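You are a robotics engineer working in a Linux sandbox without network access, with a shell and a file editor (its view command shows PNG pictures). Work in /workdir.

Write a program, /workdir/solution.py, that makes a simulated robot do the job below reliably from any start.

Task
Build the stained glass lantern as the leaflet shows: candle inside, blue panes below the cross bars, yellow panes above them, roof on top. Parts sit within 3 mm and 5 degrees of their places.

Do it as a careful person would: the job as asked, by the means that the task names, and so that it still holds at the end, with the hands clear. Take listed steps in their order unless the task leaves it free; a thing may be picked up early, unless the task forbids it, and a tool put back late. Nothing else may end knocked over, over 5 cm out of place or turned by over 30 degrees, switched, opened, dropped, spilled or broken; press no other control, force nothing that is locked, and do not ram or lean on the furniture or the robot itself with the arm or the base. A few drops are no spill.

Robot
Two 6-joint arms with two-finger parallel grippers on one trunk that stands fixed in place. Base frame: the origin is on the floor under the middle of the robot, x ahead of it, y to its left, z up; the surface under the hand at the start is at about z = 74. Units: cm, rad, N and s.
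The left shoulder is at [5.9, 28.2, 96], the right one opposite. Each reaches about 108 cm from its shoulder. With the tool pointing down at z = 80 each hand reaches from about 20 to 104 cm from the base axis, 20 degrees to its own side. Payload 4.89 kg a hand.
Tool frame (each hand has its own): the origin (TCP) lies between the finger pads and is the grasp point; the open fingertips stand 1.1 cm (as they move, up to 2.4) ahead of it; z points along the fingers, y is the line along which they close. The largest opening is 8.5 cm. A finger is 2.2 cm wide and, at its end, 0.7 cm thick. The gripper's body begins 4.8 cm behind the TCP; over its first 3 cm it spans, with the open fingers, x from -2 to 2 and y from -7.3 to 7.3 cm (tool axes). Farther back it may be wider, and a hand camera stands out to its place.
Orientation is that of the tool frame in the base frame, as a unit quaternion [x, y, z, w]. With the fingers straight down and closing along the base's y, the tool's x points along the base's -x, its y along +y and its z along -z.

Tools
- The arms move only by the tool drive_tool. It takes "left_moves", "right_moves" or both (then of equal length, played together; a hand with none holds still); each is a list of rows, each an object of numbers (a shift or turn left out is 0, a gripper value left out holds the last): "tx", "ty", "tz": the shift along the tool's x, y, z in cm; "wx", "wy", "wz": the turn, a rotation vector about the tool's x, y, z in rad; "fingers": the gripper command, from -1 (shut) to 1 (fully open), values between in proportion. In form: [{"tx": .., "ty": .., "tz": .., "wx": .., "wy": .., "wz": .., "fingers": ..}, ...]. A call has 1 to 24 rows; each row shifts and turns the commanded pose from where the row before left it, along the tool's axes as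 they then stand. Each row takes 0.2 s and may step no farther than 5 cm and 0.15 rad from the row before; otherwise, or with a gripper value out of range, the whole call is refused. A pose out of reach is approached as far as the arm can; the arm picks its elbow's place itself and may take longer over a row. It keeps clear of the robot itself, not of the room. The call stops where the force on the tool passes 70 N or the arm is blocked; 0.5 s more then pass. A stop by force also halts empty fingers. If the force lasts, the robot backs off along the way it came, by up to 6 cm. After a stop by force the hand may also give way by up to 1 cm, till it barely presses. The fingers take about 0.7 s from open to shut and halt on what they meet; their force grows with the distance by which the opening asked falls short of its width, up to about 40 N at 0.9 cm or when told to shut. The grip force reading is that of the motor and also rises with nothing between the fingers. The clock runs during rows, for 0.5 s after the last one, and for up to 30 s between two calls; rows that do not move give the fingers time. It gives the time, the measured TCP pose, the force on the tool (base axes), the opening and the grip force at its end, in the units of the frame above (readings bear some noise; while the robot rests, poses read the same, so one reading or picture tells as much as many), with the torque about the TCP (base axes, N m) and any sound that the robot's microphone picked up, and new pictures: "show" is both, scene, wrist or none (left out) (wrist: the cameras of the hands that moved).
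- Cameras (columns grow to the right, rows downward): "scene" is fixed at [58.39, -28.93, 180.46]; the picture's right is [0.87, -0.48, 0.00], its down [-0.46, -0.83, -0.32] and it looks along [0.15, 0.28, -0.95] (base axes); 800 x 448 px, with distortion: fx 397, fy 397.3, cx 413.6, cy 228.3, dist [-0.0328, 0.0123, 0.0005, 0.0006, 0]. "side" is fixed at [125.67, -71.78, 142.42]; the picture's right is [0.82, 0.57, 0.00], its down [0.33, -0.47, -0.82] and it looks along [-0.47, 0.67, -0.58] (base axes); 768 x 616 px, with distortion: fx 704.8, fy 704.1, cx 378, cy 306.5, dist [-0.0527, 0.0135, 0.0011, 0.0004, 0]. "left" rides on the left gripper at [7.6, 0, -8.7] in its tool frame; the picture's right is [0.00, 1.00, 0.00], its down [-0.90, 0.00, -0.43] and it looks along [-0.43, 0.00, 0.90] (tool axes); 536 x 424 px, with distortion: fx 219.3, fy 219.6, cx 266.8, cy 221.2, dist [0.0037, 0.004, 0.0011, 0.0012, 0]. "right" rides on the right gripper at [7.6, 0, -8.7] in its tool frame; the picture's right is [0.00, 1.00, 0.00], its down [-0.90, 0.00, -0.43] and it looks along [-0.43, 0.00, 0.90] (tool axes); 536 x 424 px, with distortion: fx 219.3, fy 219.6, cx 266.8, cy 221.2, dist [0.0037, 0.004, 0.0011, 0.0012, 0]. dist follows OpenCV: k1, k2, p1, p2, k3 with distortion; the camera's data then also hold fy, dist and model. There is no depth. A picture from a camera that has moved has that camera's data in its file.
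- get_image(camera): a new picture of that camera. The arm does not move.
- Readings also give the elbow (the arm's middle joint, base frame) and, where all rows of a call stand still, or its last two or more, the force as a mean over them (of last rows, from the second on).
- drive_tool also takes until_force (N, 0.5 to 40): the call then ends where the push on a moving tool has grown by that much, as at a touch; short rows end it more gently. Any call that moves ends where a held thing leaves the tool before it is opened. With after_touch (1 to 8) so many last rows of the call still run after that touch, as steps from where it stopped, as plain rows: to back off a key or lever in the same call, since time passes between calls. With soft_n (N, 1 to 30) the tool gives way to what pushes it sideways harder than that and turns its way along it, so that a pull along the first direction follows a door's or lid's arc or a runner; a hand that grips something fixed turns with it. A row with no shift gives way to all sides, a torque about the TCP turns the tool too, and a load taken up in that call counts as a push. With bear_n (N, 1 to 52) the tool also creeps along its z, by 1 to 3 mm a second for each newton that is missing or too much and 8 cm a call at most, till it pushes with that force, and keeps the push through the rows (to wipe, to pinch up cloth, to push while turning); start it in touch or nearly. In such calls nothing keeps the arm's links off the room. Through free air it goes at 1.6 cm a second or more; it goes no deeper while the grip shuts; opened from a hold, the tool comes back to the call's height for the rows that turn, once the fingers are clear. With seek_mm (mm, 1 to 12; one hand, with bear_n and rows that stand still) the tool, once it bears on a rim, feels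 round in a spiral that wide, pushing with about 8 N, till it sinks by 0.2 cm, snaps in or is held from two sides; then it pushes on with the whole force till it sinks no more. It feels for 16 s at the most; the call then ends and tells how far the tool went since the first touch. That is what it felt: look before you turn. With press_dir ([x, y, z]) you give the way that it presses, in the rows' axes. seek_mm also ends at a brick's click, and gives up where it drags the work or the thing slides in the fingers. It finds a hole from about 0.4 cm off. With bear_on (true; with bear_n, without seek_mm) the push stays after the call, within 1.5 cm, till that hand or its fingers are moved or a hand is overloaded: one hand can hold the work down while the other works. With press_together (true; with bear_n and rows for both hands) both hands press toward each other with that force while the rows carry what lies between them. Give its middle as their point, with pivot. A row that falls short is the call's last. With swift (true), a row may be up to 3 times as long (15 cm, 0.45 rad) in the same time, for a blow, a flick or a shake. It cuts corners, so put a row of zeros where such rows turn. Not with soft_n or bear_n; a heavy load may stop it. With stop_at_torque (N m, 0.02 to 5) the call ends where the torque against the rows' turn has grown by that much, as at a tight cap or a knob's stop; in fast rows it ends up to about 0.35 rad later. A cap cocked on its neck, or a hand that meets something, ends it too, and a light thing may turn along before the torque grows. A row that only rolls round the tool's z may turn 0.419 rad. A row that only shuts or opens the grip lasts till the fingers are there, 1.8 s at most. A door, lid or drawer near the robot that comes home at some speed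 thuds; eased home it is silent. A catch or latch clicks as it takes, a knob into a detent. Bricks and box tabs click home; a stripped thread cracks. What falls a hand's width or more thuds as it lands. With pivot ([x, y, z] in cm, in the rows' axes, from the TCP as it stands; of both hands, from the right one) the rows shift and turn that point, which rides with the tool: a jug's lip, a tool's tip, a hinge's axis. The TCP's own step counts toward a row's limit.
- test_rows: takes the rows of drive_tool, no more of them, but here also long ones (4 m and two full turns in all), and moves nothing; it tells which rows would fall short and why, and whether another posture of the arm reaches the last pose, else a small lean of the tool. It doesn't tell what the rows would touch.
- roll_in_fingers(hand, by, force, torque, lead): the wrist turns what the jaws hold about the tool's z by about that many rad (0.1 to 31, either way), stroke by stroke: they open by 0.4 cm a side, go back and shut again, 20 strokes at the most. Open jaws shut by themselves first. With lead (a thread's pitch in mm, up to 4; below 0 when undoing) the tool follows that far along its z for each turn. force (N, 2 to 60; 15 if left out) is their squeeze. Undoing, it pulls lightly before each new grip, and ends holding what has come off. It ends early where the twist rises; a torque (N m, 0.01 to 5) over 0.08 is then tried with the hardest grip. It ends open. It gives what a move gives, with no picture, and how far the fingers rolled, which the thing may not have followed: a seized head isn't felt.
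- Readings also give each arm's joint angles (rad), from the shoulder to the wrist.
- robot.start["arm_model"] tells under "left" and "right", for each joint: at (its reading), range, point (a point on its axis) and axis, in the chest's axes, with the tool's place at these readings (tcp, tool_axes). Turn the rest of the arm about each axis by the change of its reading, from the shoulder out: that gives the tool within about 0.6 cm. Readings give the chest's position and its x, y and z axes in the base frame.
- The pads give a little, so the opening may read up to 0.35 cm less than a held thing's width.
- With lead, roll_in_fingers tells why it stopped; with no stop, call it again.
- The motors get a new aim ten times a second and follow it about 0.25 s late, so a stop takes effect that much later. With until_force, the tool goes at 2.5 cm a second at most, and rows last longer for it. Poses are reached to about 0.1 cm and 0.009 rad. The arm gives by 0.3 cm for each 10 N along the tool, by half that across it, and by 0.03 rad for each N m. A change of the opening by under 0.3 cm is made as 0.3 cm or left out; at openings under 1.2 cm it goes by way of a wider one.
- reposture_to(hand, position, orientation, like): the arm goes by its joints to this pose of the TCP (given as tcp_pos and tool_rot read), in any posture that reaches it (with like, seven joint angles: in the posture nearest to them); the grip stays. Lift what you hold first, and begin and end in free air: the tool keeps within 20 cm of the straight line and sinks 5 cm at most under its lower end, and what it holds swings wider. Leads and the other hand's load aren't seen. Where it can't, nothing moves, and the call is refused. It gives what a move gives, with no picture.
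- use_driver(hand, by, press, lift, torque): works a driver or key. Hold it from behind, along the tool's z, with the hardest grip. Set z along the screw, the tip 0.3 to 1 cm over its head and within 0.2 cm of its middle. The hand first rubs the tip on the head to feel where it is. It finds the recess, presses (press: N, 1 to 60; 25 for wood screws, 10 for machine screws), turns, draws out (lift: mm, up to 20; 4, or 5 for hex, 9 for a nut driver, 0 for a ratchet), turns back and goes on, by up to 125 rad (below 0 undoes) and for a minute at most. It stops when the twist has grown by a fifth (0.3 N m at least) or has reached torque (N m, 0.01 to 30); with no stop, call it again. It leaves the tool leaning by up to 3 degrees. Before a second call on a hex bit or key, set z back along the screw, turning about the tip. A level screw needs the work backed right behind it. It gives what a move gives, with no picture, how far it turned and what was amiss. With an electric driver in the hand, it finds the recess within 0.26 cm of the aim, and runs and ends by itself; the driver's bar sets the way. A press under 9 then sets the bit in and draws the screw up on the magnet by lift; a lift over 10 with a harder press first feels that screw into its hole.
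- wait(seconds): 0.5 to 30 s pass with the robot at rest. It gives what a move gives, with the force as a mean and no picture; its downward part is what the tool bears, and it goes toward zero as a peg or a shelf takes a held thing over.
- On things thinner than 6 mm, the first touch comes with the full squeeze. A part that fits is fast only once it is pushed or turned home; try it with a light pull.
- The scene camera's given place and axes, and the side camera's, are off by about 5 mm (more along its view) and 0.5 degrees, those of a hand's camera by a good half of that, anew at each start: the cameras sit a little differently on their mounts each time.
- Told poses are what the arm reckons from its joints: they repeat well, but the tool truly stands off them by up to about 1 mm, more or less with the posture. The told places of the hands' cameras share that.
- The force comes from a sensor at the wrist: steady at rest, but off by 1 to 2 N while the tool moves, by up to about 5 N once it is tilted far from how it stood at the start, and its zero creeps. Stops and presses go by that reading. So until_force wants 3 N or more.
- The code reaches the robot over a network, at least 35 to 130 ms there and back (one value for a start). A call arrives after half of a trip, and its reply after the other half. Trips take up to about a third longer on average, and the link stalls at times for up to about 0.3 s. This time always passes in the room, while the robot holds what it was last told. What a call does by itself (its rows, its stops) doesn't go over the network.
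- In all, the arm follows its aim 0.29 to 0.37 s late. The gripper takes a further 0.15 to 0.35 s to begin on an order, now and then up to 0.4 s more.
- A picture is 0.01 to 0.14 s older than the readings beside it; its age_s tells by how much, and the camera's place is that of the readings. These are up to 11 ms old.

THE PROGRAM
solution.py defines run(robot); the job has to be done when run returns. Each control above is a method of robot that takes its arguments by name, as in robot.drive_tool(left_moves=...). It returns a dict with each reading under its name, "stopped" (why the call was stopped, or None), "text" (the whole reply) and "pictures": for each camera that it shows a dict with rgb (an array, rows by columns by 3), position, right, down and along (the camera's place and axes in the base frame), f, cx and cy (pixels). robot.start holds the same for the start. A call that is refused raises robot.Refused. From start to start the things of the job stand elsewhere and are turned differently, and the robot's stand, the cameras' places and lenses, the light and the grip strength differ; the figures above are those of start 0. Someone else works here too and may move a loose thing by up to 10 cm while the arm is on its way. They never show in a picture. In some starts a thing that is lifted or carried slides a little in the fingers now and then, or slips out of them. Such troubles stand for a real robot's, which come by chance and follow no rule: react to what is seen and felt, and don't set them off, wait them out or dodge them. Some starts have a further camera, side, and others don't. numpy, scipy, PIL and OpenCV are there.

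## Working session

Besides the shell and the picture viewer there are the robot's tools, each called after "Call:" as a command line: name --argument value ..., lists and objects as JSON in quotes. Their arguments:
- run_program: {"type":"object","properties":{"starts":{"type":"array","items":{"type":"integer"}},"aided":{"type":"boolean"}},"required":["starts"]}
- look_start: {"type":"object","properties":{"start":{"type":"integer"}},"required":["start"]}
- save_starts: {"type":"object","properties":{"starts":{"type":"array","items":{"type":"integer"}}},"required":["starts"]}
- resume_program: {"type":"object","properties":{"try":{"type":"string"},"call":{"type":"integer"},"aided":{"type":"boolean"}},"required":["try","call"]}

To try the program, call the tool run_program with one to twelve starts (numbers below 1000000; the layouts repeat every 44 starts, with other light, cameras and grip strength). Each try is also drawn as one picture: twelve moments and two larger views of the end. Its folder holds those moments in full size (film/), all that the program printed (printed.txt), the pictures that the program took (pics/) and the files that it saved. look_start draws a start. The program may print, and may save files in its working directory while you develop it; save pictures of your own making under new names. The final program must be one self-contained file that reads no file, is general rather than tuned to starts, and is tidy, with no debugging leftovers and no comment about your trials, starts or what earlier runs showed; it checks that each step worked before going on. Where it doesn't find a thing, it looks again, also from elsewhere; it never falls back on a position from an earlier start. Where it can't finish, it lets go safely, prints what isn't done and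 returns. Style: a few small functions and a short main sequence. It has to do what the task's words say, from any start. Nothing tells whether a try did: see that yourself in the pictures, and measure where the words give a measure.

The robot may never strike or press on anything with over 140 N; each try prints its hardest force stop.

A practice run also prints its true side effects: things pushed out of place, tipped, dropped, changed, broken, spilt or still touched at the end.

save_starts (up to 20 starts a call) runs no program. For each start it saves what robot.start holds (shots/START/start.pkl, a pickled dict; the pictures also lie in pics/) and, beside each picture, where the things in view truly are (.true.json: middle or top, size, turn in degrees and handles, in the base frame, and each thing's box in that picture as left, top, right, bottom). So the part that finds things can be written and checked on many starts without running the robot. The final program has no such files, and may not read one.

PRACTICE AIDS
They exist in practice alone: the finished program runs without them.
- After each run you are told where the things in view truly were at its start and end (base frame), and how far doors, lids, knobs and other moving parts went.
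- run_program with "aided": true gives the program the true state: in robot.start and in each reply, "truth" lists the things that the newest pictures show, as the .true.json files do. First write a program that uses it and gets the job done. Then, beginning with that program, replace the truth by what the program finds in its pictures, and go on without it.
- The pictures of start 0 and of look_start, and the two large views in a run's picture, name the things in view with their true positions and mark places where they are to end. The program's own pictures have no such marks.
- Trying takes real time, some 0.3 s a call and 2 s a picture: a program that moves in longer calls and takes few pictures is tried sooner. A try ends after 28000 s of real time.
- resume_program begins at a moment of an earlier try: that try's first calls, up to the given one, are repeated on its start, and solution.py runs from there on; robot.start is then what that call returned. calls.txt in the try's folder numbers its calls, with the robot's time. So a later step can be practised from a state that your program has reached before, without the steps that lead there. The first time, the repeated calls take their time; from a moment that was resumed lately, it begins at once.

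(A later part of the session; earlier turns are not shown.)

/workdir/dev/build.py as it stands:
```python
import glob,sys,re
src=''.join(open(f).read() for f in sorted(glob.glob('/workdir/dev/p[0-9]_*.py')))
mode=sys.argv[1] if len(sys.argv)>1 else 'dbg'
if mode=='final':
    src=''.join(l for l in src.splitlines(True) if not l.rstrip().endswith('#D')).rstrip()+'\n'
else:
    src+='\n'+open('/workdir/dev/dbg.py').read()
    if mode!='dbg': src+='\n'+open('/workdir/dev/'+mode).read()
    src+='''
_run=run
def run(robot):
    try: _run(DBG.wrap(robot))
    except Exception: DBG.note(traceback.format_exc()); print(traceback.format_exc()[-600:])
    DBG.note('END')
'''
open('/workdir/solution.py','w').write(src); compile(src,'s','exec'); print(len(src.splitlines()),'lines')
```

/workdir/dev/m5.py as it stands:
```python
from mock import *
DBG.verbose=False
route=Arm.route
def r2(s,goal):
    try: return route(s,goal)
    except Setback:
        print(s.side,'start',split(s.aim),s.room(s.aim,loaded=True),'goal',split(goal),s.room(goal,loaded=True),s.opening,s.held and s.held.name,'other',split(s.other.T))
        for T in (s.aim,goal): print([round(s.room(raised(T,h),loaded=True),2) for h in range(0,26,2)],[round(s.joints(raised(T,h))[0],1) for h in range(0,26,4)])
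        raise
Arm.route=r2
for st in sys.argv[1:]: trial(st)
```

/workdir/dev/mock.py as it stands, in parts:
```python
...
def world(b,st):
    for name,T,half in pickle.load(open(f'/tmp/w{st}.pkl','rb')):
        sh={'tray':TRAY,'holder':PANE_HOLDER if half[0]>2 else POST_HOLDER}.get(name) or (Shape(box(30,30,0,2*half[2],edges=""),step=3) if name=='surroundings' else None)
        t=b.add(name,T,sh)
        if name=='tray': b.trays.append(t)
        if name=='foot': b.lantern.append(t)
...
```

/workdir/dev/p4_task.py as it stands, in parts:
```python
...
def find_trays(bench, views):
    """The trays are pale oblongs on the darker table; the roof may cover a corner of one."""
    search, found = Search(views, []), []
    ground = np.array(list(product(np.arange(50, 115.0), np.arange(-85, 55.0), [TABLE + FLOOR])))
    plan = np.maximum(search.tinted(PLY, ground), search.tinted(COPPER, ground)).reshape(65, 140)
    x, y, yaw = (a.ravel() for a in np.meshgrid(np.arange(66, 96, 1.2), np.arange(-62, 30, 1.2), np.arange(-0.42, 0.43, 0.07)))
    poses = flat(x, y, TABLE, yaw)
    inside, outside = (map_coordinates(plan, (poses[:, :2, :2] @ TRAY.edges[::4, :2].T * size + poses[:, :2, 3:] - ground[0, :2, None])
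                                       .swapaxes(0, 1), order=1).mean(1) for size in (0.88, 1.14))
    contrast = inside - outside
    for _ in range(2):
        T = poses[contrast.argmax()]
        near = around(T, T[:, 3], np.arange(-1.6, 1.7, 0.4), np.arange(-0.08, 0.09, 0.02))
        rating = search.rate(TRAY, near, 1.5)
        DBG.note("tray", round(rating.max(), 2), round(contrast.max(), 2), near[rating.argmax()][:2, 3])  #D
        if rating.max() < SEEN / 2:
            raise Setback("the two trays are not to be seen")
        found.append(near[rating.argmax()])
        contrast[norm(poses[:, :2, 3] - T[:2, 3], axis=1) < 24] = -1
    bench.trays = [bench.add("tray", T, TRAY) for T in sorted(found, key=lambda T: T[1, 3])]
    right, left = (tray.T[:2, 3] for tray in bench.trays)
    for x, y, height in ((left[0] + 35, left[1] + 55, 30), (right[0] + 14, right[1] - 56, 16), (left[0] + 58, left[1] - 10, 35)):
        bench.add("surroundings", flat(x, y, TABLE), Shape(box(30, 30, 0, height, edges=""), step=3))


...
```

View /tmp/a.png

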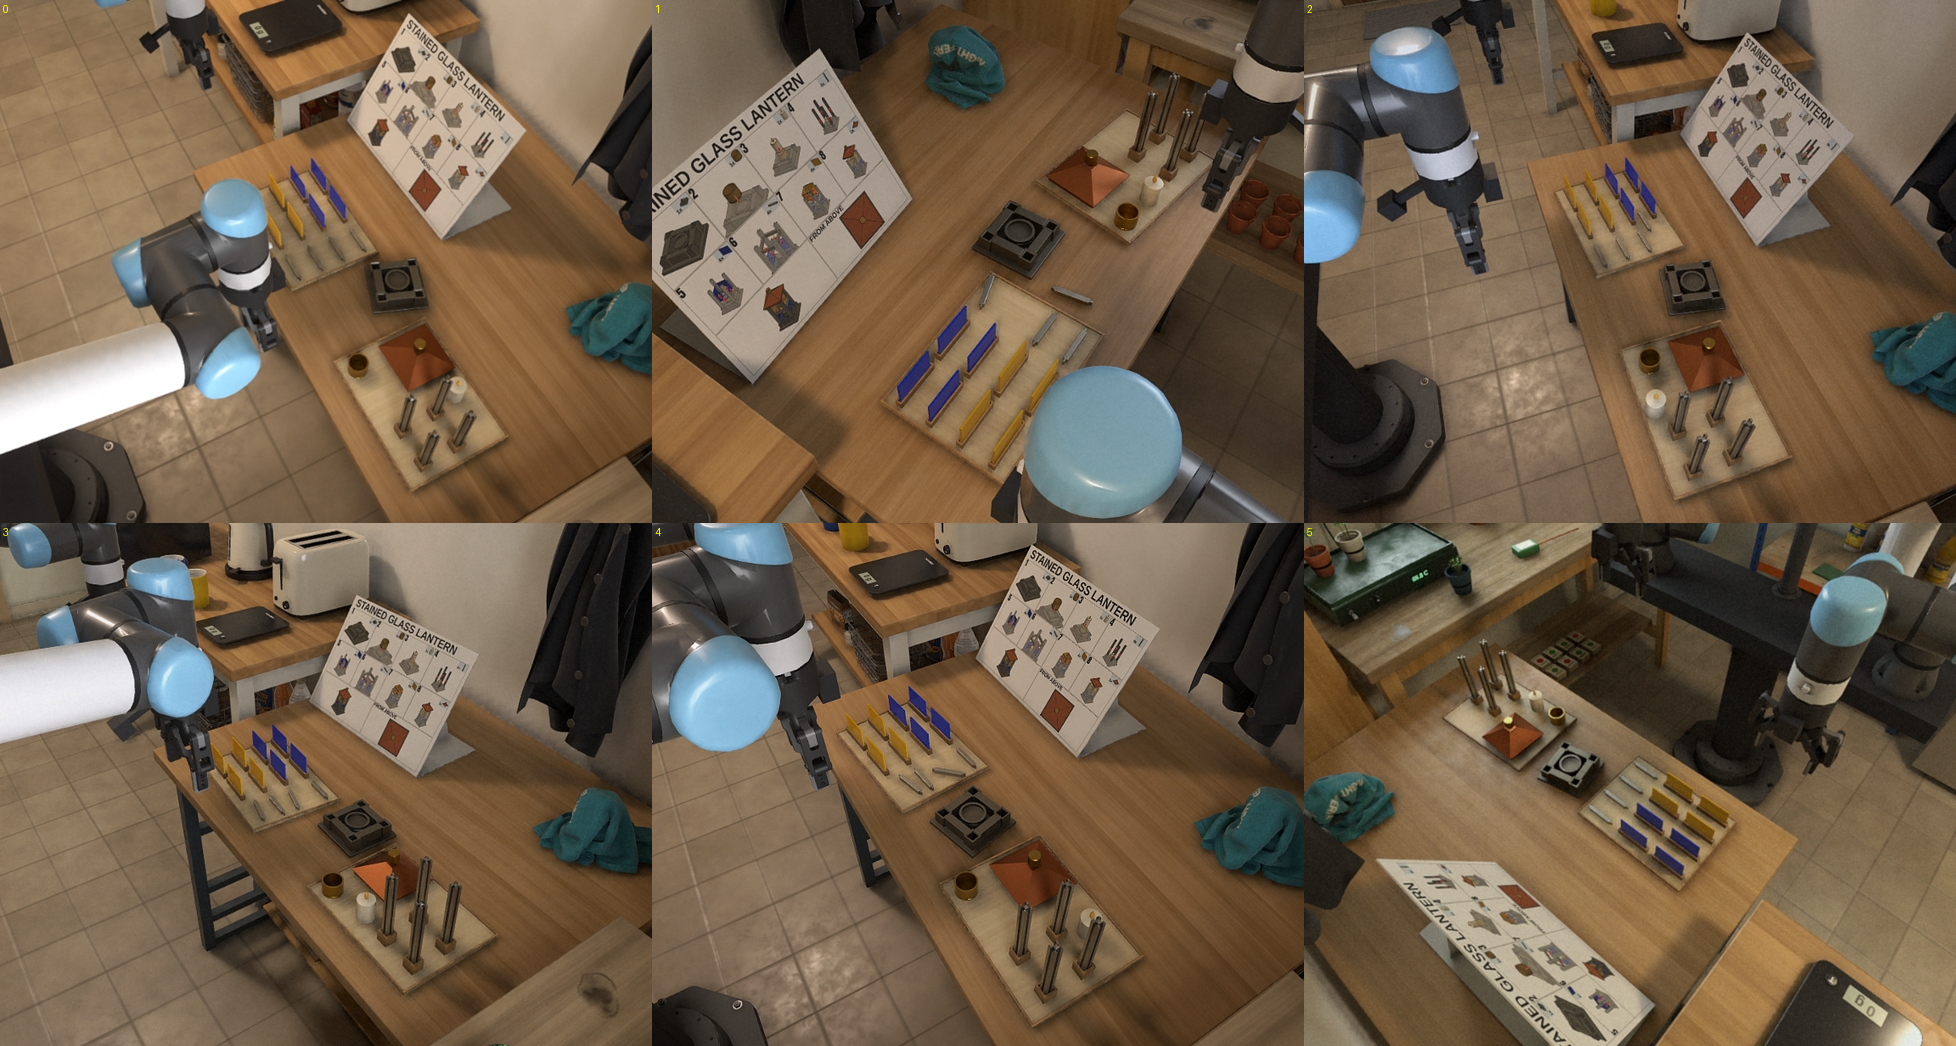

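```bash
cd /workdir/dev; sed -i 's/left\[1\] + 55, 30)/left[1] + 55, 19)/' p4_task.py; sed -i 's/Shape(box(30,30,0,2\*half\[2\],edges=""),step=3)/Shape(box(30,30,0,19 if half[2]==15 else 2*half[2],edges=""),step=3)/' mock.py; (python m5.py 0 1 2 3 4 5 & python m5.py 6 7 8 9 10 11; wait) | sed 's/np.float..//g'; python build.py
```

```text
6 ok 20 sim 773 calls 360 cpu 30
0 ok 20 sim 772 calls 369 cpu 33
7 ok 20 sim 781 calls 372 cpu 29
1 ok 20 sim 766 calls 364 cpu 30
8 ok 20 sim 777 calls 369 cpu 30
2 ok 20 sim 755 calls 354 cpu 27
3 ok 20 sim 739 calls 352 cpu 34
9 ok 20 sim 758 calls 365 cpu 37
4 ok 20 sim 735 calls 344 cpu 36
10 ok 20 sim 799 calls 386 cpu 50
5 ok 20 sim 806 calls 375 cpu 32
11 ok 20 sim 742 calls 345 cpu 33
1213 lines
```

Call:
run_program --starts '[0,3,5,8,12,13]' --aided true

```text
start 0: the program ran to its end; ended at 250 s after 144 calls; force stops 0; side effects: lamp post0 is still touched; picture: runs/009_start0/film.png
truly, at the start (base frame, cm): lantern foot middle [88.4, -12.3, 75.6], turned 85.0 degrees; candle sleeve middle [70.8, -24.1, 76.0], turned -89.0 degrees; battery candle middle [72.1, -33.9, 77.8], turned 177.0 degrees; corner post middle [79.1, -38.4, 82.1], turned -89.0 degrees; lantern pane middle [84.8, 21.7, 77.3], turned -90.0 degrees; lantern pane middle [74.4, 21.7, 77.3], turned -90.0 degrees; cross bar middle [84.8, 3.1, 75.1], turned -90.0 degrees; corner post middle [79.2, -45.2, 82.1], turned -89.0 degrees; lantern pane middle [84.8, 12.5, 77.3], turned -90.0 degrees; lantern pane middle [74.4, 12.5, 77.3], turned -90.0 degrees; cross bar middle [77.3, 4.7, 75.1], turned 41.0 degrees; corner post middle [72.1, -38.6, 82.1], turned -89.0 degrees; lantern pane middle [79.6, 21.7, 77.3],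 turned -90.0 degrees; lantern pane middle [69.2, 21.7, 77.3], turned -90.0 degrees; cross bar middle [82.4, -2.7, 74.5], turned 9.0 degrees; corner post middle [72.2, -45.4, 82.1], turned -89.0 degrees
truly, at the end (base frame, cm): lantern foot middle [81.5, -12.4, 75.6], turned 85.0 degrees; candle sleeve middle [81.5, -12.4, 78.0], turned -100.0 degrees; battery candle middle [81.5, -12.5, 80.2], turned -147.0 degrees; corner post middle [77.4, -15.9, 84.8], turned -95.0 degrees; lantern pane middle [84.8, 21.7, 77.3], turned -90.0 degrees; lantern pane middle [74.4, 21.7, 77.3], turned -90.0 degrees; cross bar middle [84.8, 3.1, 75.1], turned -90.0 degrees; corner post middle [79.2, -45.2, 82.1], turned -89.0 degrees; lantern pane middle [84.8, 12.5, 77.3], turned -90.0 degrees; lantern pane middle [74.4, 12.5, 77.3], turned -90.0 degrees; cross bar middle [77.3, 4.7, 75.1], turned 41.0 degrees; corner post middle [85.0, -16.6, 82.3], turned -95.0 degrees; lantern pane middle [79.6, 21.7, 77.3], turned -90.0 degrees; lantern pane middle [69.2, 21.7, 77.3], turned -90.0 degrees; cross bar middle [82.4, -2.7, 74.5], turned 9.0 degrees; corner post middle [85.6, -9.0, 82.3], turned -95.0 degrees
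^^^
  File "solution.py", line 1166, in run
    install(bench, seat)
    ~~~~~~~^^^^^^^^^^^^^
  File "solution.py", line 1154, in install
    return insert(bench, seat)
  File "solution.py", line 1136, in insert
    arm.move(tool(depth + 0.9, nudge), 0.8)
    ~~~~~~~~^^^^^^^^^^^^^^^^^^^^^^^^^^^^^^^
  File "solution.py", line 543, in move
    self.follow(between(self.aim, goal, step))
    ~~~~~~~~~~~^^^^^^^^^^^^^^^^^^^^^^^^^^^^^^^
  File "solution.py", line 549, in follow
    raise Setback(f"the {self.side} hand was stopped on its way")
<run_path>.Setback: the right hand was stopped on its way

start 3: the program ran to its end; ended at 316 s after 173 calls; force stops 0; side effects: lamp low3 is still touched; picture: runs/009_start3/film.png
truly, at the start (base frame, cm): lantern foot middle [78.5, -15.8, 75.6], turned 104.0 degrees; candle sleeve middle [70.0, -28.2, 76.0], turned -90.0 degrees; battery candle middle [82.6, -44.7, 77.8], turned 172.0 degrees; corner post middle [78.0, -42.6, 82.1], turned -90.0 degrees; lantern pane middle [84.0, 17.7, 77.3], turned -85.0 degrees; lantern pane middle [73.6, 16.8, 77.3], turned -85.0 degrees; cross bar middle [85.8, -0.8, 75.1], turned -85.0 degrees; corner post middle [78.1, -49.4, 82.1], turned -90.0 degrees; lantern pane middle [84.9, 8.6, 77.3], turned -85.0 degrees; lantern pane middle [74.5, 7.6, 77.3], turned -85.0 degrees; cross bar middle [80.6, -2.7, 75.1], turned 137.0 degrees; corner post middle [71.0, -42.7, 82.1], turned -90.0 degrees; lantern pane middle [78.8, 17.2, 77.3], turned -85.0 degrees; lantern pane middle [68.5, 16.3, 77.3], turned -85.0 degrees; cross bar middle [75.4, -1.8, 75.1], turned -85.0 degrees; corner post middle [71.1, -49.5, 82.1], turned -90.0 degrees
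truly, at the end (base frame, cm): lantern foot middle [78.5, -15.8, 75.6], turned 104.0 degrees; candle sleeve middle [78.6, -15.8, 78.0], turned -75.0 degrees; battery candle middle [78.5, -15.7, 80.2], turned 166.0 degrees; corner post middle [81.3, -11.2, 82.3], turned -76.0 degrees; lantern pane middle [84.0, 17.7, 77.3], turned -85.0 degrees; lantern pane middle [73.7, 16.8, 77.3], turned -85.0 degrees; cross bar middle [85.8, -0.8, 75.1], turned -85.0 degrees; corner post middle [73.9, -13.0, 82.3], turned -76.0 degrees; lantern pane middle [84.9, 8.6, 77.3], turned -85.0 degrees; lantern pane middle [74.6, 7.6, 77.3], turned -85.0 degrees; cross bar middle [80.7, -2.7, 75.1], turned 137.0 degrees; corner post middle [83.1, -18.5, 82.3], turned -76.0 degrees; lantern pane middle [78.9, 17.3, 77.3], turned -85.0 degrees; lantern pane middle [68.5, 16.3, 77.3], turned -85.0 degrees; cross bar middle [75.4, -1.8, 75.1], turned -85.0 degrees; corner post middle [75.8, -20.4, 82.3], turned -76.0 degrees
^^^
  File "solution.py", line 1166, in run
    install(bench, seat)
    ~~~~~~~^^^^^^^^^^^^^
  File "solution.py", line 1154, in install
    return insert(bench, seat)
  File "solution.py", line 1136, in insert
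    arm.move(tool(depth + 0.9, nudge), 0.8)
    ~~~~~~~~^^^^^^^^^^^^^^^^^^^^^^^^^^^^^^^
  File "solution.py", line 543, in move
    self.follow(between(self.aim, goal, step))
    ~~~~~~~~~~~^^^^^^^^^^^^^^^^^^^^^^^^^^^^^^^
  File "solution.py", line 549, in follow
    raise Setback(f"the {self.side} hand was stopped on its way")
<run_path>.Setback: the right hand was stopped on its way

start 5: the program ran to its end; ended at 346 s after 183 calls; force stops 0; side effects: lamp low3 is still touched; picture: runs/009_start5/film.png
truly, at the start (base frame, cm): lantern foot middle [80.0, -5.5, 75.6], turned -168.0 degrees; candle sleeve middle [71.1, -19.1, 76.0], turned -87.0 degrees; battery candle middle [71.5, -26.1, 77.8], turned -87.0 degrees; corner post middle [79.9, -33.1, 82.1], turned -87.0 degrees; lantern pane middle [84.8, 26.7, 77.3], turned -90.0 degrees; lantern pane middle [74.4, 26.7, 77.3], turned -90.0 degrees; cross bar middle [84.8, 8.1, 75.1], turned -90.0 degrees; corner post middle [80.3, -39.9, 82.1], turned -87.0 degrees; lantern pane middle [84.8, 17.5, 77.3], turned -90.0 degrees; lantern pane middle [74.4, 17.5, 77.3], turned -90.0 degrees; cross bar middle [79.6, 8.1, 75.1], turned -90.0 degrees; corner post middle [72.9, -33.5, 82.1], turned -87.0 degrees; lantern pane middle [79.6, 26.7, 77.3], turned -90.0 degrees; lantern pane middle [69.2, 26.7, 77.3], turned -90.0 degrees; cross bar middle [74.4, 8.1, 75.1], turned -90.0 degrees; corner post middle [73.3, -40.3, 82.1], turned -87.0 degrees
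truly, at the end (base frame, cm): lantern foot middle [80.0, -5.5, 75.6], turned -168.0 degrees; candle sleeve middle [80.0, -5.5, 78.0], turned -68.0 degrees; battery candle middle [80.0, -5.5, 80.2], turned -56.0 degrees; corner post middle [75.5, -2.6, 82.3], turned -78.0 degrees; lantern pane middle [84.8, 26.7, 77.3], turned -90.0 degrees; lantern pane middle [74.4, 26.7, 77.3], turned -90.0 degrees; cross bar middle [84.8, 8.1, 75.1], turned -90.0 degrees; corner post middle [77.1, -10.0, 82.3], turned -78.0 degrees; lantern pane middle [84.8, 17.5, 77.3], turned -90.0 degrees; lantern pane middle [74.4, 17.5, 77.3], turned -90.0 degrees; cross bar middle [79.6, 8.1, 75.1], turned -90.0 degrees; corner post middle [82.9, -1.0, 82.3], turned -78.0 degrees; lantern pane middle [79.6, 26.7, 77.3], turned -90.0 degrees; lantern pane middle [69.2, 26.7, 77.3], turned -90.0 degrees; cross bar middle [74.4, 8.1, 75.1], turned -90.0 degrees; corner post middle [84.5, -8.4, 82.3], turned -78.0 degrees
^^^^^^^^^^^^^^^^^^^^^^^^^^^^^^^^^^^^^^^^^^^^^^^^^^^^^^^^^^^^^^^^^^^^^^^^
  File "solution.py", line 1082, in watch
    left.travel(goal, OPEN)
    ~~~~~~~~~~~^^^^^^^^^^^^
  File "solution.py", line 589, in travel
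    self.move(T, 3.5 if self.held else 4.8)
    ~~~~~~~~~^^^^^^^^^^^^^^^^^^^^^^^^^^^^^^
  File "solution.py", line 543, in move
    self.follow(between(self.aim, goal, step))
    ~~~~~~~~~~~^^^^^^^^^^^^^^^^^^^^^^^^^^^^^^^
  File "solution.py", line 549, in follow
    raise Setback(f"the {self.side} hand was stopped on its way")
<run_path>.Setback: the left hand was stopped on its way

start 8: the program ran to its end; ended at 197 s after 142 calls; force stops 0; side effects: lamp sleeve is still touched; picture: runs/009_start8/film.png
truly, at the start (base frame, cm): lantern foot middle [92.1, -24.7, 75.6], turned 1.0 degrees; candle sleeve middle [79.2, -38.6, 76.0], turned -99.0 degrees; battery candle middle [78.1, -45.5, 77.8], turned -99.0 degrees; corner post middle [84.8, -54.2, 82.1], turned -99.0 degrees; lantern pane middle [89.8, 6.7, 77.3], turned -90.0 degrees; lantern pane middle [79.4, 6.7, 77.3], turned -90.0 degrees; cross bar middle [90.6, -12.8, 75.1], turned -73.0 degrees; corner post middle [83.7, -60.9, 82.1], turned -99.0 degrees; lantern pane middle [89.8, -2.5, 77.3], turned -90.0 degrees; lantern pane middle [79.4, -2.5, 77.3], turned -90.0 degrees; cross bar middle [79.2, -19.9, 74.5], turned -170.0 degrees; corner post middle [77.9, -53.1, 82.1], turned -99.0 degrees; lantern pane middle [84.6, 6.7, 77.3], turned -90.0 degrees; lantern pane middle [74.2, 6.7, 77.3], turned -90.0 degrees; cross bar middle [79.4, -11.9, 75.1], turned -90.0 degrees; corner post middle [76.8, -59.8, 82.1], turned -99.0 degrees
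truly, at the end (base frame, cm): lantern foot middle [85.3, -25.7, 75.6], turned 1.0 degrees; candle sleeve middle [84.8, -25.4, 79.7], turned -100.0 degrees; battery candle middle [78.1, -45.5, 77.8], turned -99.0 degrees; corner post middle [84.8, -54.2, 82.1], turned -99.0 degrees; lantern pane middle [89.8, 6.7, 77.3], turned -90.0 degrees; lantern pane middle [79.4, 6.7, 77.3], turned -90.0 degrees; cross bar middle [90.6, -12.8, 75.1], turned -73.0 degrees; corner post middle [83.7, -60.9, 82.1], turned -99.0 degrees; lantern pane middle [89.8, -2.5, 77.3], turned -90.0 degrees; lantern pane middle [79.4, -2.5, 77.3], turned -90.0 degrees; cross bar middle [84.4, -13.0, 75.1], turned 180.0 degrees; corner post middle [77.9, -53.1, 82.1], turned -99.0 degrees; lantern pane middle [84.6, 6.7, 77.3], turned -90.0 degrees; lantern pane middle [74.2, 6.7, 77.3], turned -90.0 degrees; cross bar middle [79.4, -11.9, 75.1], turned -90.0 degrees; corner post middle [76.8, -59.8, 82.1], turned -99.0 degrees
Traceback (most recent call last):
  File "solution.py", line 1211, in run
    try: _run(DBG.wrap(robot))
         ~~~~^^^^^^^^^^^^^^^^^
  File "solution.py", line 1166, in run
    install(bench, seat)
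    ~~~~~~~^^^^^^^^^^^^^
  File "solution.py", line 1154, in install
    return insert(bench, seat)
  File "solution.py", line 1137, in insert
    raise Setback(f"the {part.name} does not go in")
<run_path>.Setback: the sleeve does not go in

start 12: the program ran to its end; ended at 83 s after 52 calls; force stops 0; side effects: none; picture: runs/009_start12/film.png
truly, at the start (base frame, cm): lantern foot middle [82.1, -5.8, 75.6], turned -73.0 degrees; candle sleeve middle [76.5, -20.5, 76.0], turned -148.0 degrees; battery candle middle [90.1, -34.2, 77.8], turned -161.0 degrees; corner post middle [85.1, -33.4, 82.1], turned -92.0 degrees; lantern pane middle [89.8, 27.6, 77.3], turned -89.0 degrees; lantern pane middle [79.4, 27.5, 77.3], turned -89.0 degrees; cross bar middle [90.0, 9.0, 75.1], turned -89.0 degrees; corner post middle [84.8, -40.2, 82.1], turned -92.0 degrees; lantern pane middle [89.9, 18.4, 77.3], turned -89.0 degrees; lantern pane middle [79.5, 18.3, 77.3], turned -89.0 degrees; cross bar middle [82.1, 7.2, 75.1], turned 27.0 degrees; corner post middle [78.1, -33.1, 82.1], turned -92.0 degrees; lantern pane middle [84.6, 27.5, 77.3], turned -89.0 degrees; lantern pane middle [74.2, 27.4, 77.3], turned -89.0 degrees; cross bar middle [82.3, 16.1, 75.1], turned 89.0 degrees; corner post middle [77.8, -39.9, 82.1], turned -92.0 degrees
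truly, at the end (base frame, cm): lantern foot middle [78.3, -6.0, 75.6], turned -74.0 degrees; candle sleeve middle [78.8, -25.5, 76.0], turned -148.0 degrees; battery candle middle [90.1, -34.2, 77.8], turned -161.0 degrees; corner post middle [85.1, -33.4, 82.1], turned -92.0 degrees; lantern pane middle [89.8, 27.6, 77.3], turned -89.0 degrees; lantern pane middle [79.4, 27.5, 77.3], turned -89.0 degrees; cross bar middle [90.0, 9.0, 75.1], turned -89.0 degrees; corner post middle [84.8, -40.2, 82.1], turned -92.0 degrees; lantern pane middle [89.9, 18.4, 77.3], turned -89.0 degrees; lantern pane middle [79.5, 18.3, 77.3], turned -89.0 degrees; cross bar middle [82.1, 7.2, 75.1], turned 27.0 degrees; corner post middle [78.1, -33.1, 82.1], turned -92.0 degrees; lantern pane middle [84.6, 27.5, 77.3], turned -89.0 degrees; lantern pane middle [74.2, 27.4, 77.3], turned -89.0 degrees; cross bar middle [82.3, 16.1, 75.1], turned 89.0 degrees; corner post middle [77.8, -39.9, 82.1], turned -92.0 degrees
Traceback (most recent call last):
  File "solution.py", line 1211, in run
    try: _run(DBG.wrap(robot))
         ~~~~^^^^^^^^^^^^^^^^^
  File "solution.py", line 1166, in run
    install(bench, seat)
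    ~~~~~~~^^^^^^^^^^^^^
  File "solution.py", line 1153, in install
    pick(bench, bench.right, part, wanted)
    ~~~~^^^^^^^^^^^^^^^^^^^^^^^^^^^^^^^^^^
  File "solution.py", line 935, in pick
    grip = grasp(bench, arm, [part], wanted)
  File "solution.py", line 920, in grasp
    raise Setback(f"the {part.name} is not where it was")
<run_path>.Setback: the sleeve is not where it was

start 13: the program ran to its end; ended at 247 s after 148 calls; force stops 0; side effects: lamp post3 is still touched; picture: runs/009_start13/film.png
truly, at the start (base frame, cm): lantern foot middle [88.7, -16.2, 75.6], turned 167.0 degrees; candle sleeve middle [70.0, -29.0, 76.0], turned -90.0 degrees; battery candle middle [69.6, -37.3, 77.8], turned -74.0 degrees; corner post middle [78.0, -43.5, 82.1], turned -90.0 degrees; lantern pane middle [86.6, 16.4, 77.3], turned -95.0 degrees; lantern pane middle [76.3, 17.3, 77.3], turned -95.0 degrees; cross bar middle [85.0, -2.2, 75.1], turned -95.0 degrees; corner post middle [78.0, -50.3, 82.1], turned -90.0 degrees; lantern pane middle [85.8, 7.2, 77.3], turned -95.0 degrees; lantern pane middle [75.5, 8.1, 77.3], turned -95.0 degrees; cross bar middle [79.8, -1.7, 75.1], turned -95.0 degrees; corner post middle [71.0, -43.5, 82.1], turned -90.0 degrees; lantern pane middle [81.5, 16.8, 77.3], turned -95.0 degrees; lantern pane middle [71.1, 17.8, 77.3], turned -95.0 degrees; cross bar middle [74.6, -2.1, 75.1], turned 23.0 degrees; corner post middle [71.0, -50.3, 82.1], turned -90.0 degrees
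truly, at the end (base frame, cm): lantern foot middle [82.7, -16.2, 75.6], turned 166.0 degrees; candle sleeve middle [82.7, -16.1, 78.0], turned -95.0 degrees; battery candle middle [82.8, -16.2, 80.2], turned -58.0 degrees; corner post middle [78.0, -43.5, 82.1], turned -90.0 degrees; lantern pane middle [86.6, 16.4, 77.3], turned -95.0 degrees; lantern pane middle [76.3, 17.3, 77.3], turned -95.0 degrees; cross bar middle [85.0, -2.2, 75.1], turned -95.0 degrees; corner post middle [78.0, -50.3, 82.1], turned -90.0 degrees; lantern pane middle [85.8, 7.2, 77.3], turned -95.0 degrees; lantern pane middle [75.5, 8.1, 77.3], turned -95.0 degrees; cross bar middle [79.8, -1.7, 75.1], turned -95.0 degrees; corner post middle [85.5, -20.8, 82.3], turned -104.0 degrees; lantern pane middle [81.5, 16.8, 77.3], turned -95.0 degrees; lantern pane middle [71.1, 17.8, 77.3], turned -95.0 degrees; cross bar middle [74.6, -2.1, 75.1], turned 23.0 degrees; corner post middle [87.4, -13.5, 84.9], turned -105.0 degrees
^^^
  File "solution.py", line 1166, in run
    install(bench, seat)
    ~~~~~~~^^^^^^^^^^^^^
  File "solution.py", line 1154, in install
    return insert(bench, seat)
  File "solution.py", line 1136, in insert
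    arm.move(tool(depth + 0.9, nudge), 0.8)
    ~~~~~~~~^^^^^^^^^^^^^^^^^^^^^^^^^^^^^^^
  File "solution.py", line 543, in move
    self.follow(between(self.aim, goal, step))
    ~~~~~~~~~~~^^^^^^^^^^^^^^^^^^^^^^^^^^^^^^^
  File "solution.py", line 549, in follow
    raise Setback(f"the {self.side} hand was stopped on its way")
<run_path>.Setback: the right hand was stopped on its way
```

```bash
cd /workdir/dev; sed -i 's/print(traceback.format_exc()\[-600:\])/print(traceback.format_exc()[-90:])/' build.py; cd ../runs; sed -n '18,$p' 009_start3/out.txt | cut -c1-250 | grep -v "^ \+\(File\|~\|\^\)" | head -120
```

```text
33 42s c5 sweep sleeve [0.443] [[ 69.97 -28.11  76.  ]]
33 42s c5 sweep candle [0.308 0.084 0.083] [[ 82.67 -44.65  77.8 ]]
33 42s c8 sweep cross bar [0.403 0.394 0.373 0.327 0.187 0.162] [[75.36 -1.94 75.1 ] [80.73 -2.77 75.1 ] [72.41 -1.69 75.1 ] [85.73 -0.67 75.1 ]]
33 42s c8 install sleeve [ 69.97 -28.11  76.  ] to [0.  0.  2.6]
34 47s c8    grip right 5.8 -> 5.85 F [-0.1 -0.4  0.5]
36 50s c8   locate sleeve r 0.47 0.61 at [ 70.04 -28.07  76.  ] moved [0.071 0.036 0.   ] -0.000 [ERR [0.041 0.127 0.   ]]
38 53s c8    drive r [ 70.09 -28.14  78.16] miss [ 0.049 -0.067  0.087] F [ 0.2 -0.4  1.1] w 5.85 
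39 56s c8    grip right 0 -> 4.01 F [ 0.3 -0.6  1.5]
46 66s c9   locate foot r 0.22 0.27 at [ 78.54 -15.67  75.6 ] moved [-0.007  0.005  0.   ] -0.001 [ERR [ 0.037  0.132 -0.   ]]
46 66s c9   measure sleeve r 0.34 [0. 0. 0. 0. 0. 0.] hold [ 0.063 -0.    -0.031] [-0.     0.003  0.   ] side [-0.05  -0.021  0.093 -0.    -0.001 -0.001] own [ 0.002 -0.007  0.011  0.    -0.     0.   ] [ERR [0.016 0.083 0.081]] [ERR [ 0.055  0.136 -0
47 68s c9    settle miss [-0.03  -0.034  0.021]
48 72s c9    drive r [ 78.71 -15.67  80.15] miss [ 0.053 -0.032  0.421] F [ 0.4 -0.5  1. ] w 4.01 STOP
48 72s c9   lowered sleeve left 0.02 of 0.60 [0 0] 4 [ 0.4 -0.5  1. ]
49 73s c9    grip right 5.01 -> 5.0 F [ 0.4 -0.7  0.8]
51 79s c9 install candle [ 82.67 -44.65  77.8 ] to [0. 0. 3.]
54 83s c9   locate candle r 0.38 0.48 at [ 82.68 -44.62  77.8 ] moved [ 0.023  0.023 -0.   ] -0.001 [ERR [ 0.082  0.084 -0.   ]]
56 86s c9    drive r [ 82.75 -44.63  80.08] miss [ 0.068 -0.014  0.043] F [ 0.4 -0.2  0.8] w 5.0 
57 88s c9    grip right 0 -> 3.26 F [ 0.4 -0.3  1.3]
64 99s c10   locate foot r 0.19 0.23 at [ 78.52 -15.69  75.6 ] moved [-0.035 -0.015  0.   ] 0.001 [ERR [ 0.024  0.113 -0.   ]]
64 99s c10   measure candle r 0.27 [0. 0. 0. 0. 0. 0.] hold [ 0.025  0.007 -0.008] [ 0.    -0.017  0.   ] side [-0.064 -0.014  0.099 -0.001 -0.    -0.003] own [-0.018 -0.007 -0.003  0.    -0.     0.   ] [ERR [ 0.045  0.112 -0.032]] [ERR [ 0.05   0.11
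65 101s c10    settle miss [-0.01   0.015 -0.051]
66 105s c10    drive r [ 78.67 -15.68  82.47] miss [0.016 0.015 0.399] F [ 0.5 -0.2  0.9] w 3.26 STOP
66 105s c10   lowered candle left -0.00 of 2.40 [0 0] 4 [ 0.5 -0.2  0.9]
67 106s c10    grip right 4.26 -> 4.25 F [ 0.6 -0.3  0.6]
69 113s c10    drive l [ 55.27  25.94 100.25] miss [0.146 0.04  0.25 ] F [-0.1 -0.1 -0.3] w 8.53 
69 113s c11 install post [ 71.07 -42.15  82.1 ] to [ 3.8 -3.8  0.7]
70 114s c11    grip right 3.2 -> 3.23 F [0.2 0.3 0.2]
73 118s c11   locate post r 0.23 0.37 at [ 71.03 -42.57  82.1 ] moved [-0.04  -0.417  0.   ] 0.001 [ERR [ 0.027  0.133 -0.   ]]
75 122s c11    drive r [ 70.94 -42.49  87.97] miss [-0.087  0.077  0.07 ] F [ 0.3 -0.2  0.8] w 3.23 
76 123s c11    grip right 0 -> 1.39 F [ 0.3 -0.7  0.9]
80 134s c12    drive l [74.3  -8.01 81.4 ] miss [ 0.028  0.008 -0.206] F [-2.7  2.3 -0.2] w 8.53 
83 135s c12   locate foot r 0.23 0.25 at [ 78.52 -15.68  75.6 ] moved [-0.026  0.017  0.   ] -0.003 [ERR [ 0.021  0.124 -0.   ]]
83 135s c12   measure post r 0.27 [0. 0. 0. 0. 0. 0.] hold [-0.045  0.     0.033] [0.001 0.001 0.   ] side [-0.039  0.016  0.047 -0.001 -0.    -0.002] own [-0.004 -0.003 -0.008 -0.    -0.     0.   ] [ERR [-0.013  0.106 -0.083]] [ERR [ 0.031  0.15  -0
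84 136s c12    settle miss [ 0.076 -0.054  0.017]
85 138s c12    settle miss [-0.137 -0.07   0.026]
86 139s c12    settle miss [-0.024  0.065 -0.083]
87 140s c12    settle miss [ 0.026 -0.063  0.037]
88 145s c12    drive r [ 83.03 -18.48  88.16] miss [ 0.017 -0.034  0.457] F [ 0.5 -0.7  1.4] w 1.39 STOP
88 145s c12   lowered post left 0.06 of 2.50 [0 0] 4 [ 0.5 -0.7  1.4]
89 146s c12    grip right 2.3899999999999997 -> 2.41 F [ 0.3 -0.5  0.7]
91 152s c12 install post [ 71.08 -48.95  82.1 ] to [-3.8 -3.8  0.7]
92 156s c12    drive r [ 71.22 -48.92  93.35] miss [ 0.144  0.031 -0.15 ] F [-0.1 -0.2  0.5] w 2.41 
93 158s c12    grip right 3.2 -> 3.2 F [0.1 0.  0.6]
94 158s c12   locate post r 0.22 0.37 at [ 71.12 -49.37  82.1 ] moved [ 0.039 -0.423  0.   ] -0.001 [ERR [ 0.015  0.127 -0.   ]]
95 159s c12    drive r [ 71.21 -49.45  92.62] miss [ 0.095 -0.077 -0.18 ] F [ 0.1 -0.4  1. ] w 3.2 
96 162s c12    drive r [ 71.2  -49.47  87.69] miss [ 0.085 -0.097 -0.21 ] F [ 0.  -0.5  1.3] w 3.2 
97 164s c12    grip right 0 -> 1.39 F [ 0.1 -0.1  1.2]
98 165s c12    drive r [ 71.19 -49.46  90.88] miss [ 0.075 -0.087 -0.22 ] F [ 0.2 -0.1  0.1] w 1.39 
104 175s c13   locate foot r 0.16 0.17 at [ 78.53 -15.7   75.6 ] moved [-0.011 -0.047  0.   ] -0.005 [ERR [ 0.031  0.102 -0.   ]]
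104 175s c13   measure post r 0.20 [0.   0.   0.45 0.   0.   0.  ] hold [ 0.007 -0.001  0.48 ] [-0.     0.005  0.   ] side [-0.056  0.034  0.077 -0.001 -0.001 -0.   ] own [-0.003 -0.004 -0.008  0.    -0.    -0.   ] [ERR [ 0.015  0.095 -0.369]] [ERR [
105 177s c13    settle miss [-0.032 -0.044 -0.   ]
106 178s c13    settle miss [ 0.077 -0.072  0.02 ]
107 179s c13    settle miss [-0.023  0.068 -0.06 ]
108 181s c13    settle miss [-0.027  0.054  0.041]
109 185s c13    drive r [ 75.96 -20.3   88.04] miss [ 0.063 -0.08   0.17 ] F [ 0.5 -0.1  3.2] w 1.39 
109 185s c13   lowered post left -0.23 of 2.50 [0 0] 4 [ 0.5 -0.1  3.2]
110 186s c13    grip right 2.3899999999999997 -> 2.41 F [-0.1  0.2  1. ]
112 193s c14 install post [ 78.07 -42.14  82.1 ] to [3.8 3.8 0.7]
114 195s c14    grip right 3.2 -> 3.2 F [-0.3  0.3  1.3]
115 195s c14   locate post r 0.23 0.42 at [ 78.03 -42.53  82.1 ] moved [-0.036 -0.387  0.   ] -0.001 [ERR [ 0.032  0.072 -0.   ]]
117 200s c14    drive r [ 78.18 -42.57  87.82] miss [ 0.148 -0.042 -0.08 ] F [ 0.  -0.6  0.6] w 3.2 
118 201s c14    grip right 0 -> 1.39 F [ 0.1 -0.3  0.7]
119 203s c14    drive r [ 78.19 -42.57  90.98] miss [ 0.158 -0.042 -0.12 ] F [ 0.  -0.3  0.1] w 1.39 
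126 218s c17   locate foot r 0.21 0.23 at [ 78.51 -15.69  75.6 ] moved [-0.04  -0.033  0.   ] 0.006 [ERR [ 0.012  0.107 -0.   ]]
126 218s c17   measure post r 0.28 [0. 0. 0. 0. 0. 0.] hold [0.025 0.004 0.056] [ 0.001 -0.005  0.   ] side [-0.05   0.01  -0.002 -0.    -0.001 -0.003] own [-0.012 -0.003 -0.009 -0.     0.     0.   ] [ERR [ 0.067  0.1   -0.007]] [ERR [ 0.038  0.121 -
127 220s c18    settle miss [ 0.121 -0.066  0.023]
128 222s c18    settle miss [-0.048 -0.024 -0.027]
129 223s c18    settle miss [-0.071  0.082  0.004]
130 224s c18    settle miss [ 0.012 -0.013 -0.007]
131 228s c18    drive r [ 81.44 -11.03  88.02] miss [0.064 0.013 0.443] F [ 0.2 -0.3  1.4] w 1.39 STOP
131 228s c18   lowered post left 0.04 of 2.50 [0 0] 4 [ 0.2 -0.3  1.4]
132 230s c18    grip right 2.3899999999999997 -> 2.41 F [ 0.3 -0.3  1.1]
134 236s c18 install post [ 78.08 -48.94  82.1 ] to [-3.8  3.8  0.7]
136 240s c18    grip right 3.2 -> 3.2 F [0.4 0.  0.9]
137 240s c18   locate post r 0.23 0.42 at [ 78.08 -49.31  82.1 ] moved [ 0.    -0.372  0.   ] -0.001 [ERR [-0.023  0.087 -0.   ]]
139 244s c18    drive r [ 77.9  -49.35  87.9 ] miss [-0.177 -0.037  0.   ] F [ 0.  -0.5  1.5] w 3.2 
140 246s c18    grip right 0 -> 1.39 F [ 0.  -0.6  1.5]
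147 258s c19   locate foot r 0.14 0.16 at [ 78.5  -15.68  75.6 ] moved [-0.033  0.007 -0.   ] 0.000 [ERR [ 0.004  0.12  -0.   ]]
147 258s c19   measure post r 0.22 [0. 0. 0. 0. 0. 0.] hold [-0.037  0.002 -0.016] [ 0.    -0.005  0.   ] side [-0.063  0.011  0.021 -0.    -0.001 -0.001] own [-0.009 -0.003 -0.031 -0.    -0.     0.   ] [ERR [0.025 0.098 0.066]] [ERR [ 0.052  0.141 -
148 260s c19    settle miss [ 0.033  0.025 -0.014]
149 264s c19    drive r [ 73.75 -12.95  88.11] miss [0.008 0.001 0.516] F [-0.2 -0.1  1.6] w 1.39 STOP
149 264s c19   lowered post left 0.12 of 2.50 [0 0] 4 [-0.2 -0.1  1.6]
150 265s c19    grip right 2.3899999999999997 -> 2.41 F [-0.1  0.4  0.8]
152 272s c20 install blue pane [79.71  8.14 77.3 ] to [ 0.   -3.8   3.14]
153 273s c20    grip right 1.8 -> 1.8 F [-0.4 -0.7  0.7]
156 278s c20   locate blue pane r 0.58 0.58 at [79.73  8.29 77.3 ] moved [ 0.15  -0.028 -0.   ] -0.000 
158 281s c20    drive r [79.8   8.26 80.34] miss [ 0.072 -0.031 -0.06 ] F [0. 0. 1.] w 1.8 
159 283s c20    grip right 0 -> 0.27 F [-1.1 -0.2  0.7]
166 296s c22   locate foot r 0.17 0.19 at [ 78.49 -15.65  75.6 ] moved [-0.056  0.021 -0.   ] 0.003 [ERR [-0.007  0.148 -0.   ]]
166 296s c22   measure blue pane r 0.56 [-0.15  0.   -0.15  0.    0.    0.  ] hold [-0.088  0.011 -0.205] [-0.    -0.012  0.001] side [-0.03   0.011 -0.007  0.002  0.001 -0.001] own [-0.027 -0.001 -0.007 -0.    -0.    -0.   ]  [ERR [ 0.023  0.124 -0.
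167 299s c22    settle miss [ 0.055 -0.012  0.024]
168 300s c22    settle miss [-0.01  -0.019  0.004]
169 305s c22    drive r [ 79.42 -19.28  87.16] miss [-0.016  0.096  0.053] F [ 0.1 -0.1  1. ] w 0.27 
170 309s c22    drive r [ 79.47 -19.32  82.99] miss [0.034 0.056 0.734] F [-0.5  0.   1.4] w 0.27 STOP
170 309s c22   lowered blue pane left 0.33 of 12.56 [0 0] 4 [-0.5  0.   1.4]
171 310s c22    drive r [ 79.46 -19.32  82.99] miss [0.024 0.056 0.734] F [-0.3 -0.1  2. ] w 0.27 STOP
171 310s c22   lowered blue pane left 0.33 of 12.56 [0 0] 8 [-0.3 -0.1  2. ]
172 312s c22    drive r [ 79.43 -19.32  82.97] miss [-0.006  0.056  0.714] F [-4.9 -1.3 14.8] w 0.27 
172 312s c22   lowered blue pane left 0.31 of 12.56 [0 0] 16 [-4.9 -1.3 14.8]
173 316s c22    drive r [ 79.47 -19.31  95.3 ] miss [ 0.034  0.066 -0.816] F [-0.2 -0.2  0.5] w 0.27 
173 316s c22 Traceback (most recent call last):
    try: _run(DBG.wrap(robot))
    install(bench, seat)
    return insert(bench, seat)
    arm.move(tool(depth + 0.9, nudge), 0.8)
    self.follow(between(self.aim, goal, step))
    raise Setback(f"the {self.side} hand was stopped on its way")
<run_path>.Setback: the right hand was stopped on its way

173 316s c22 END
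```

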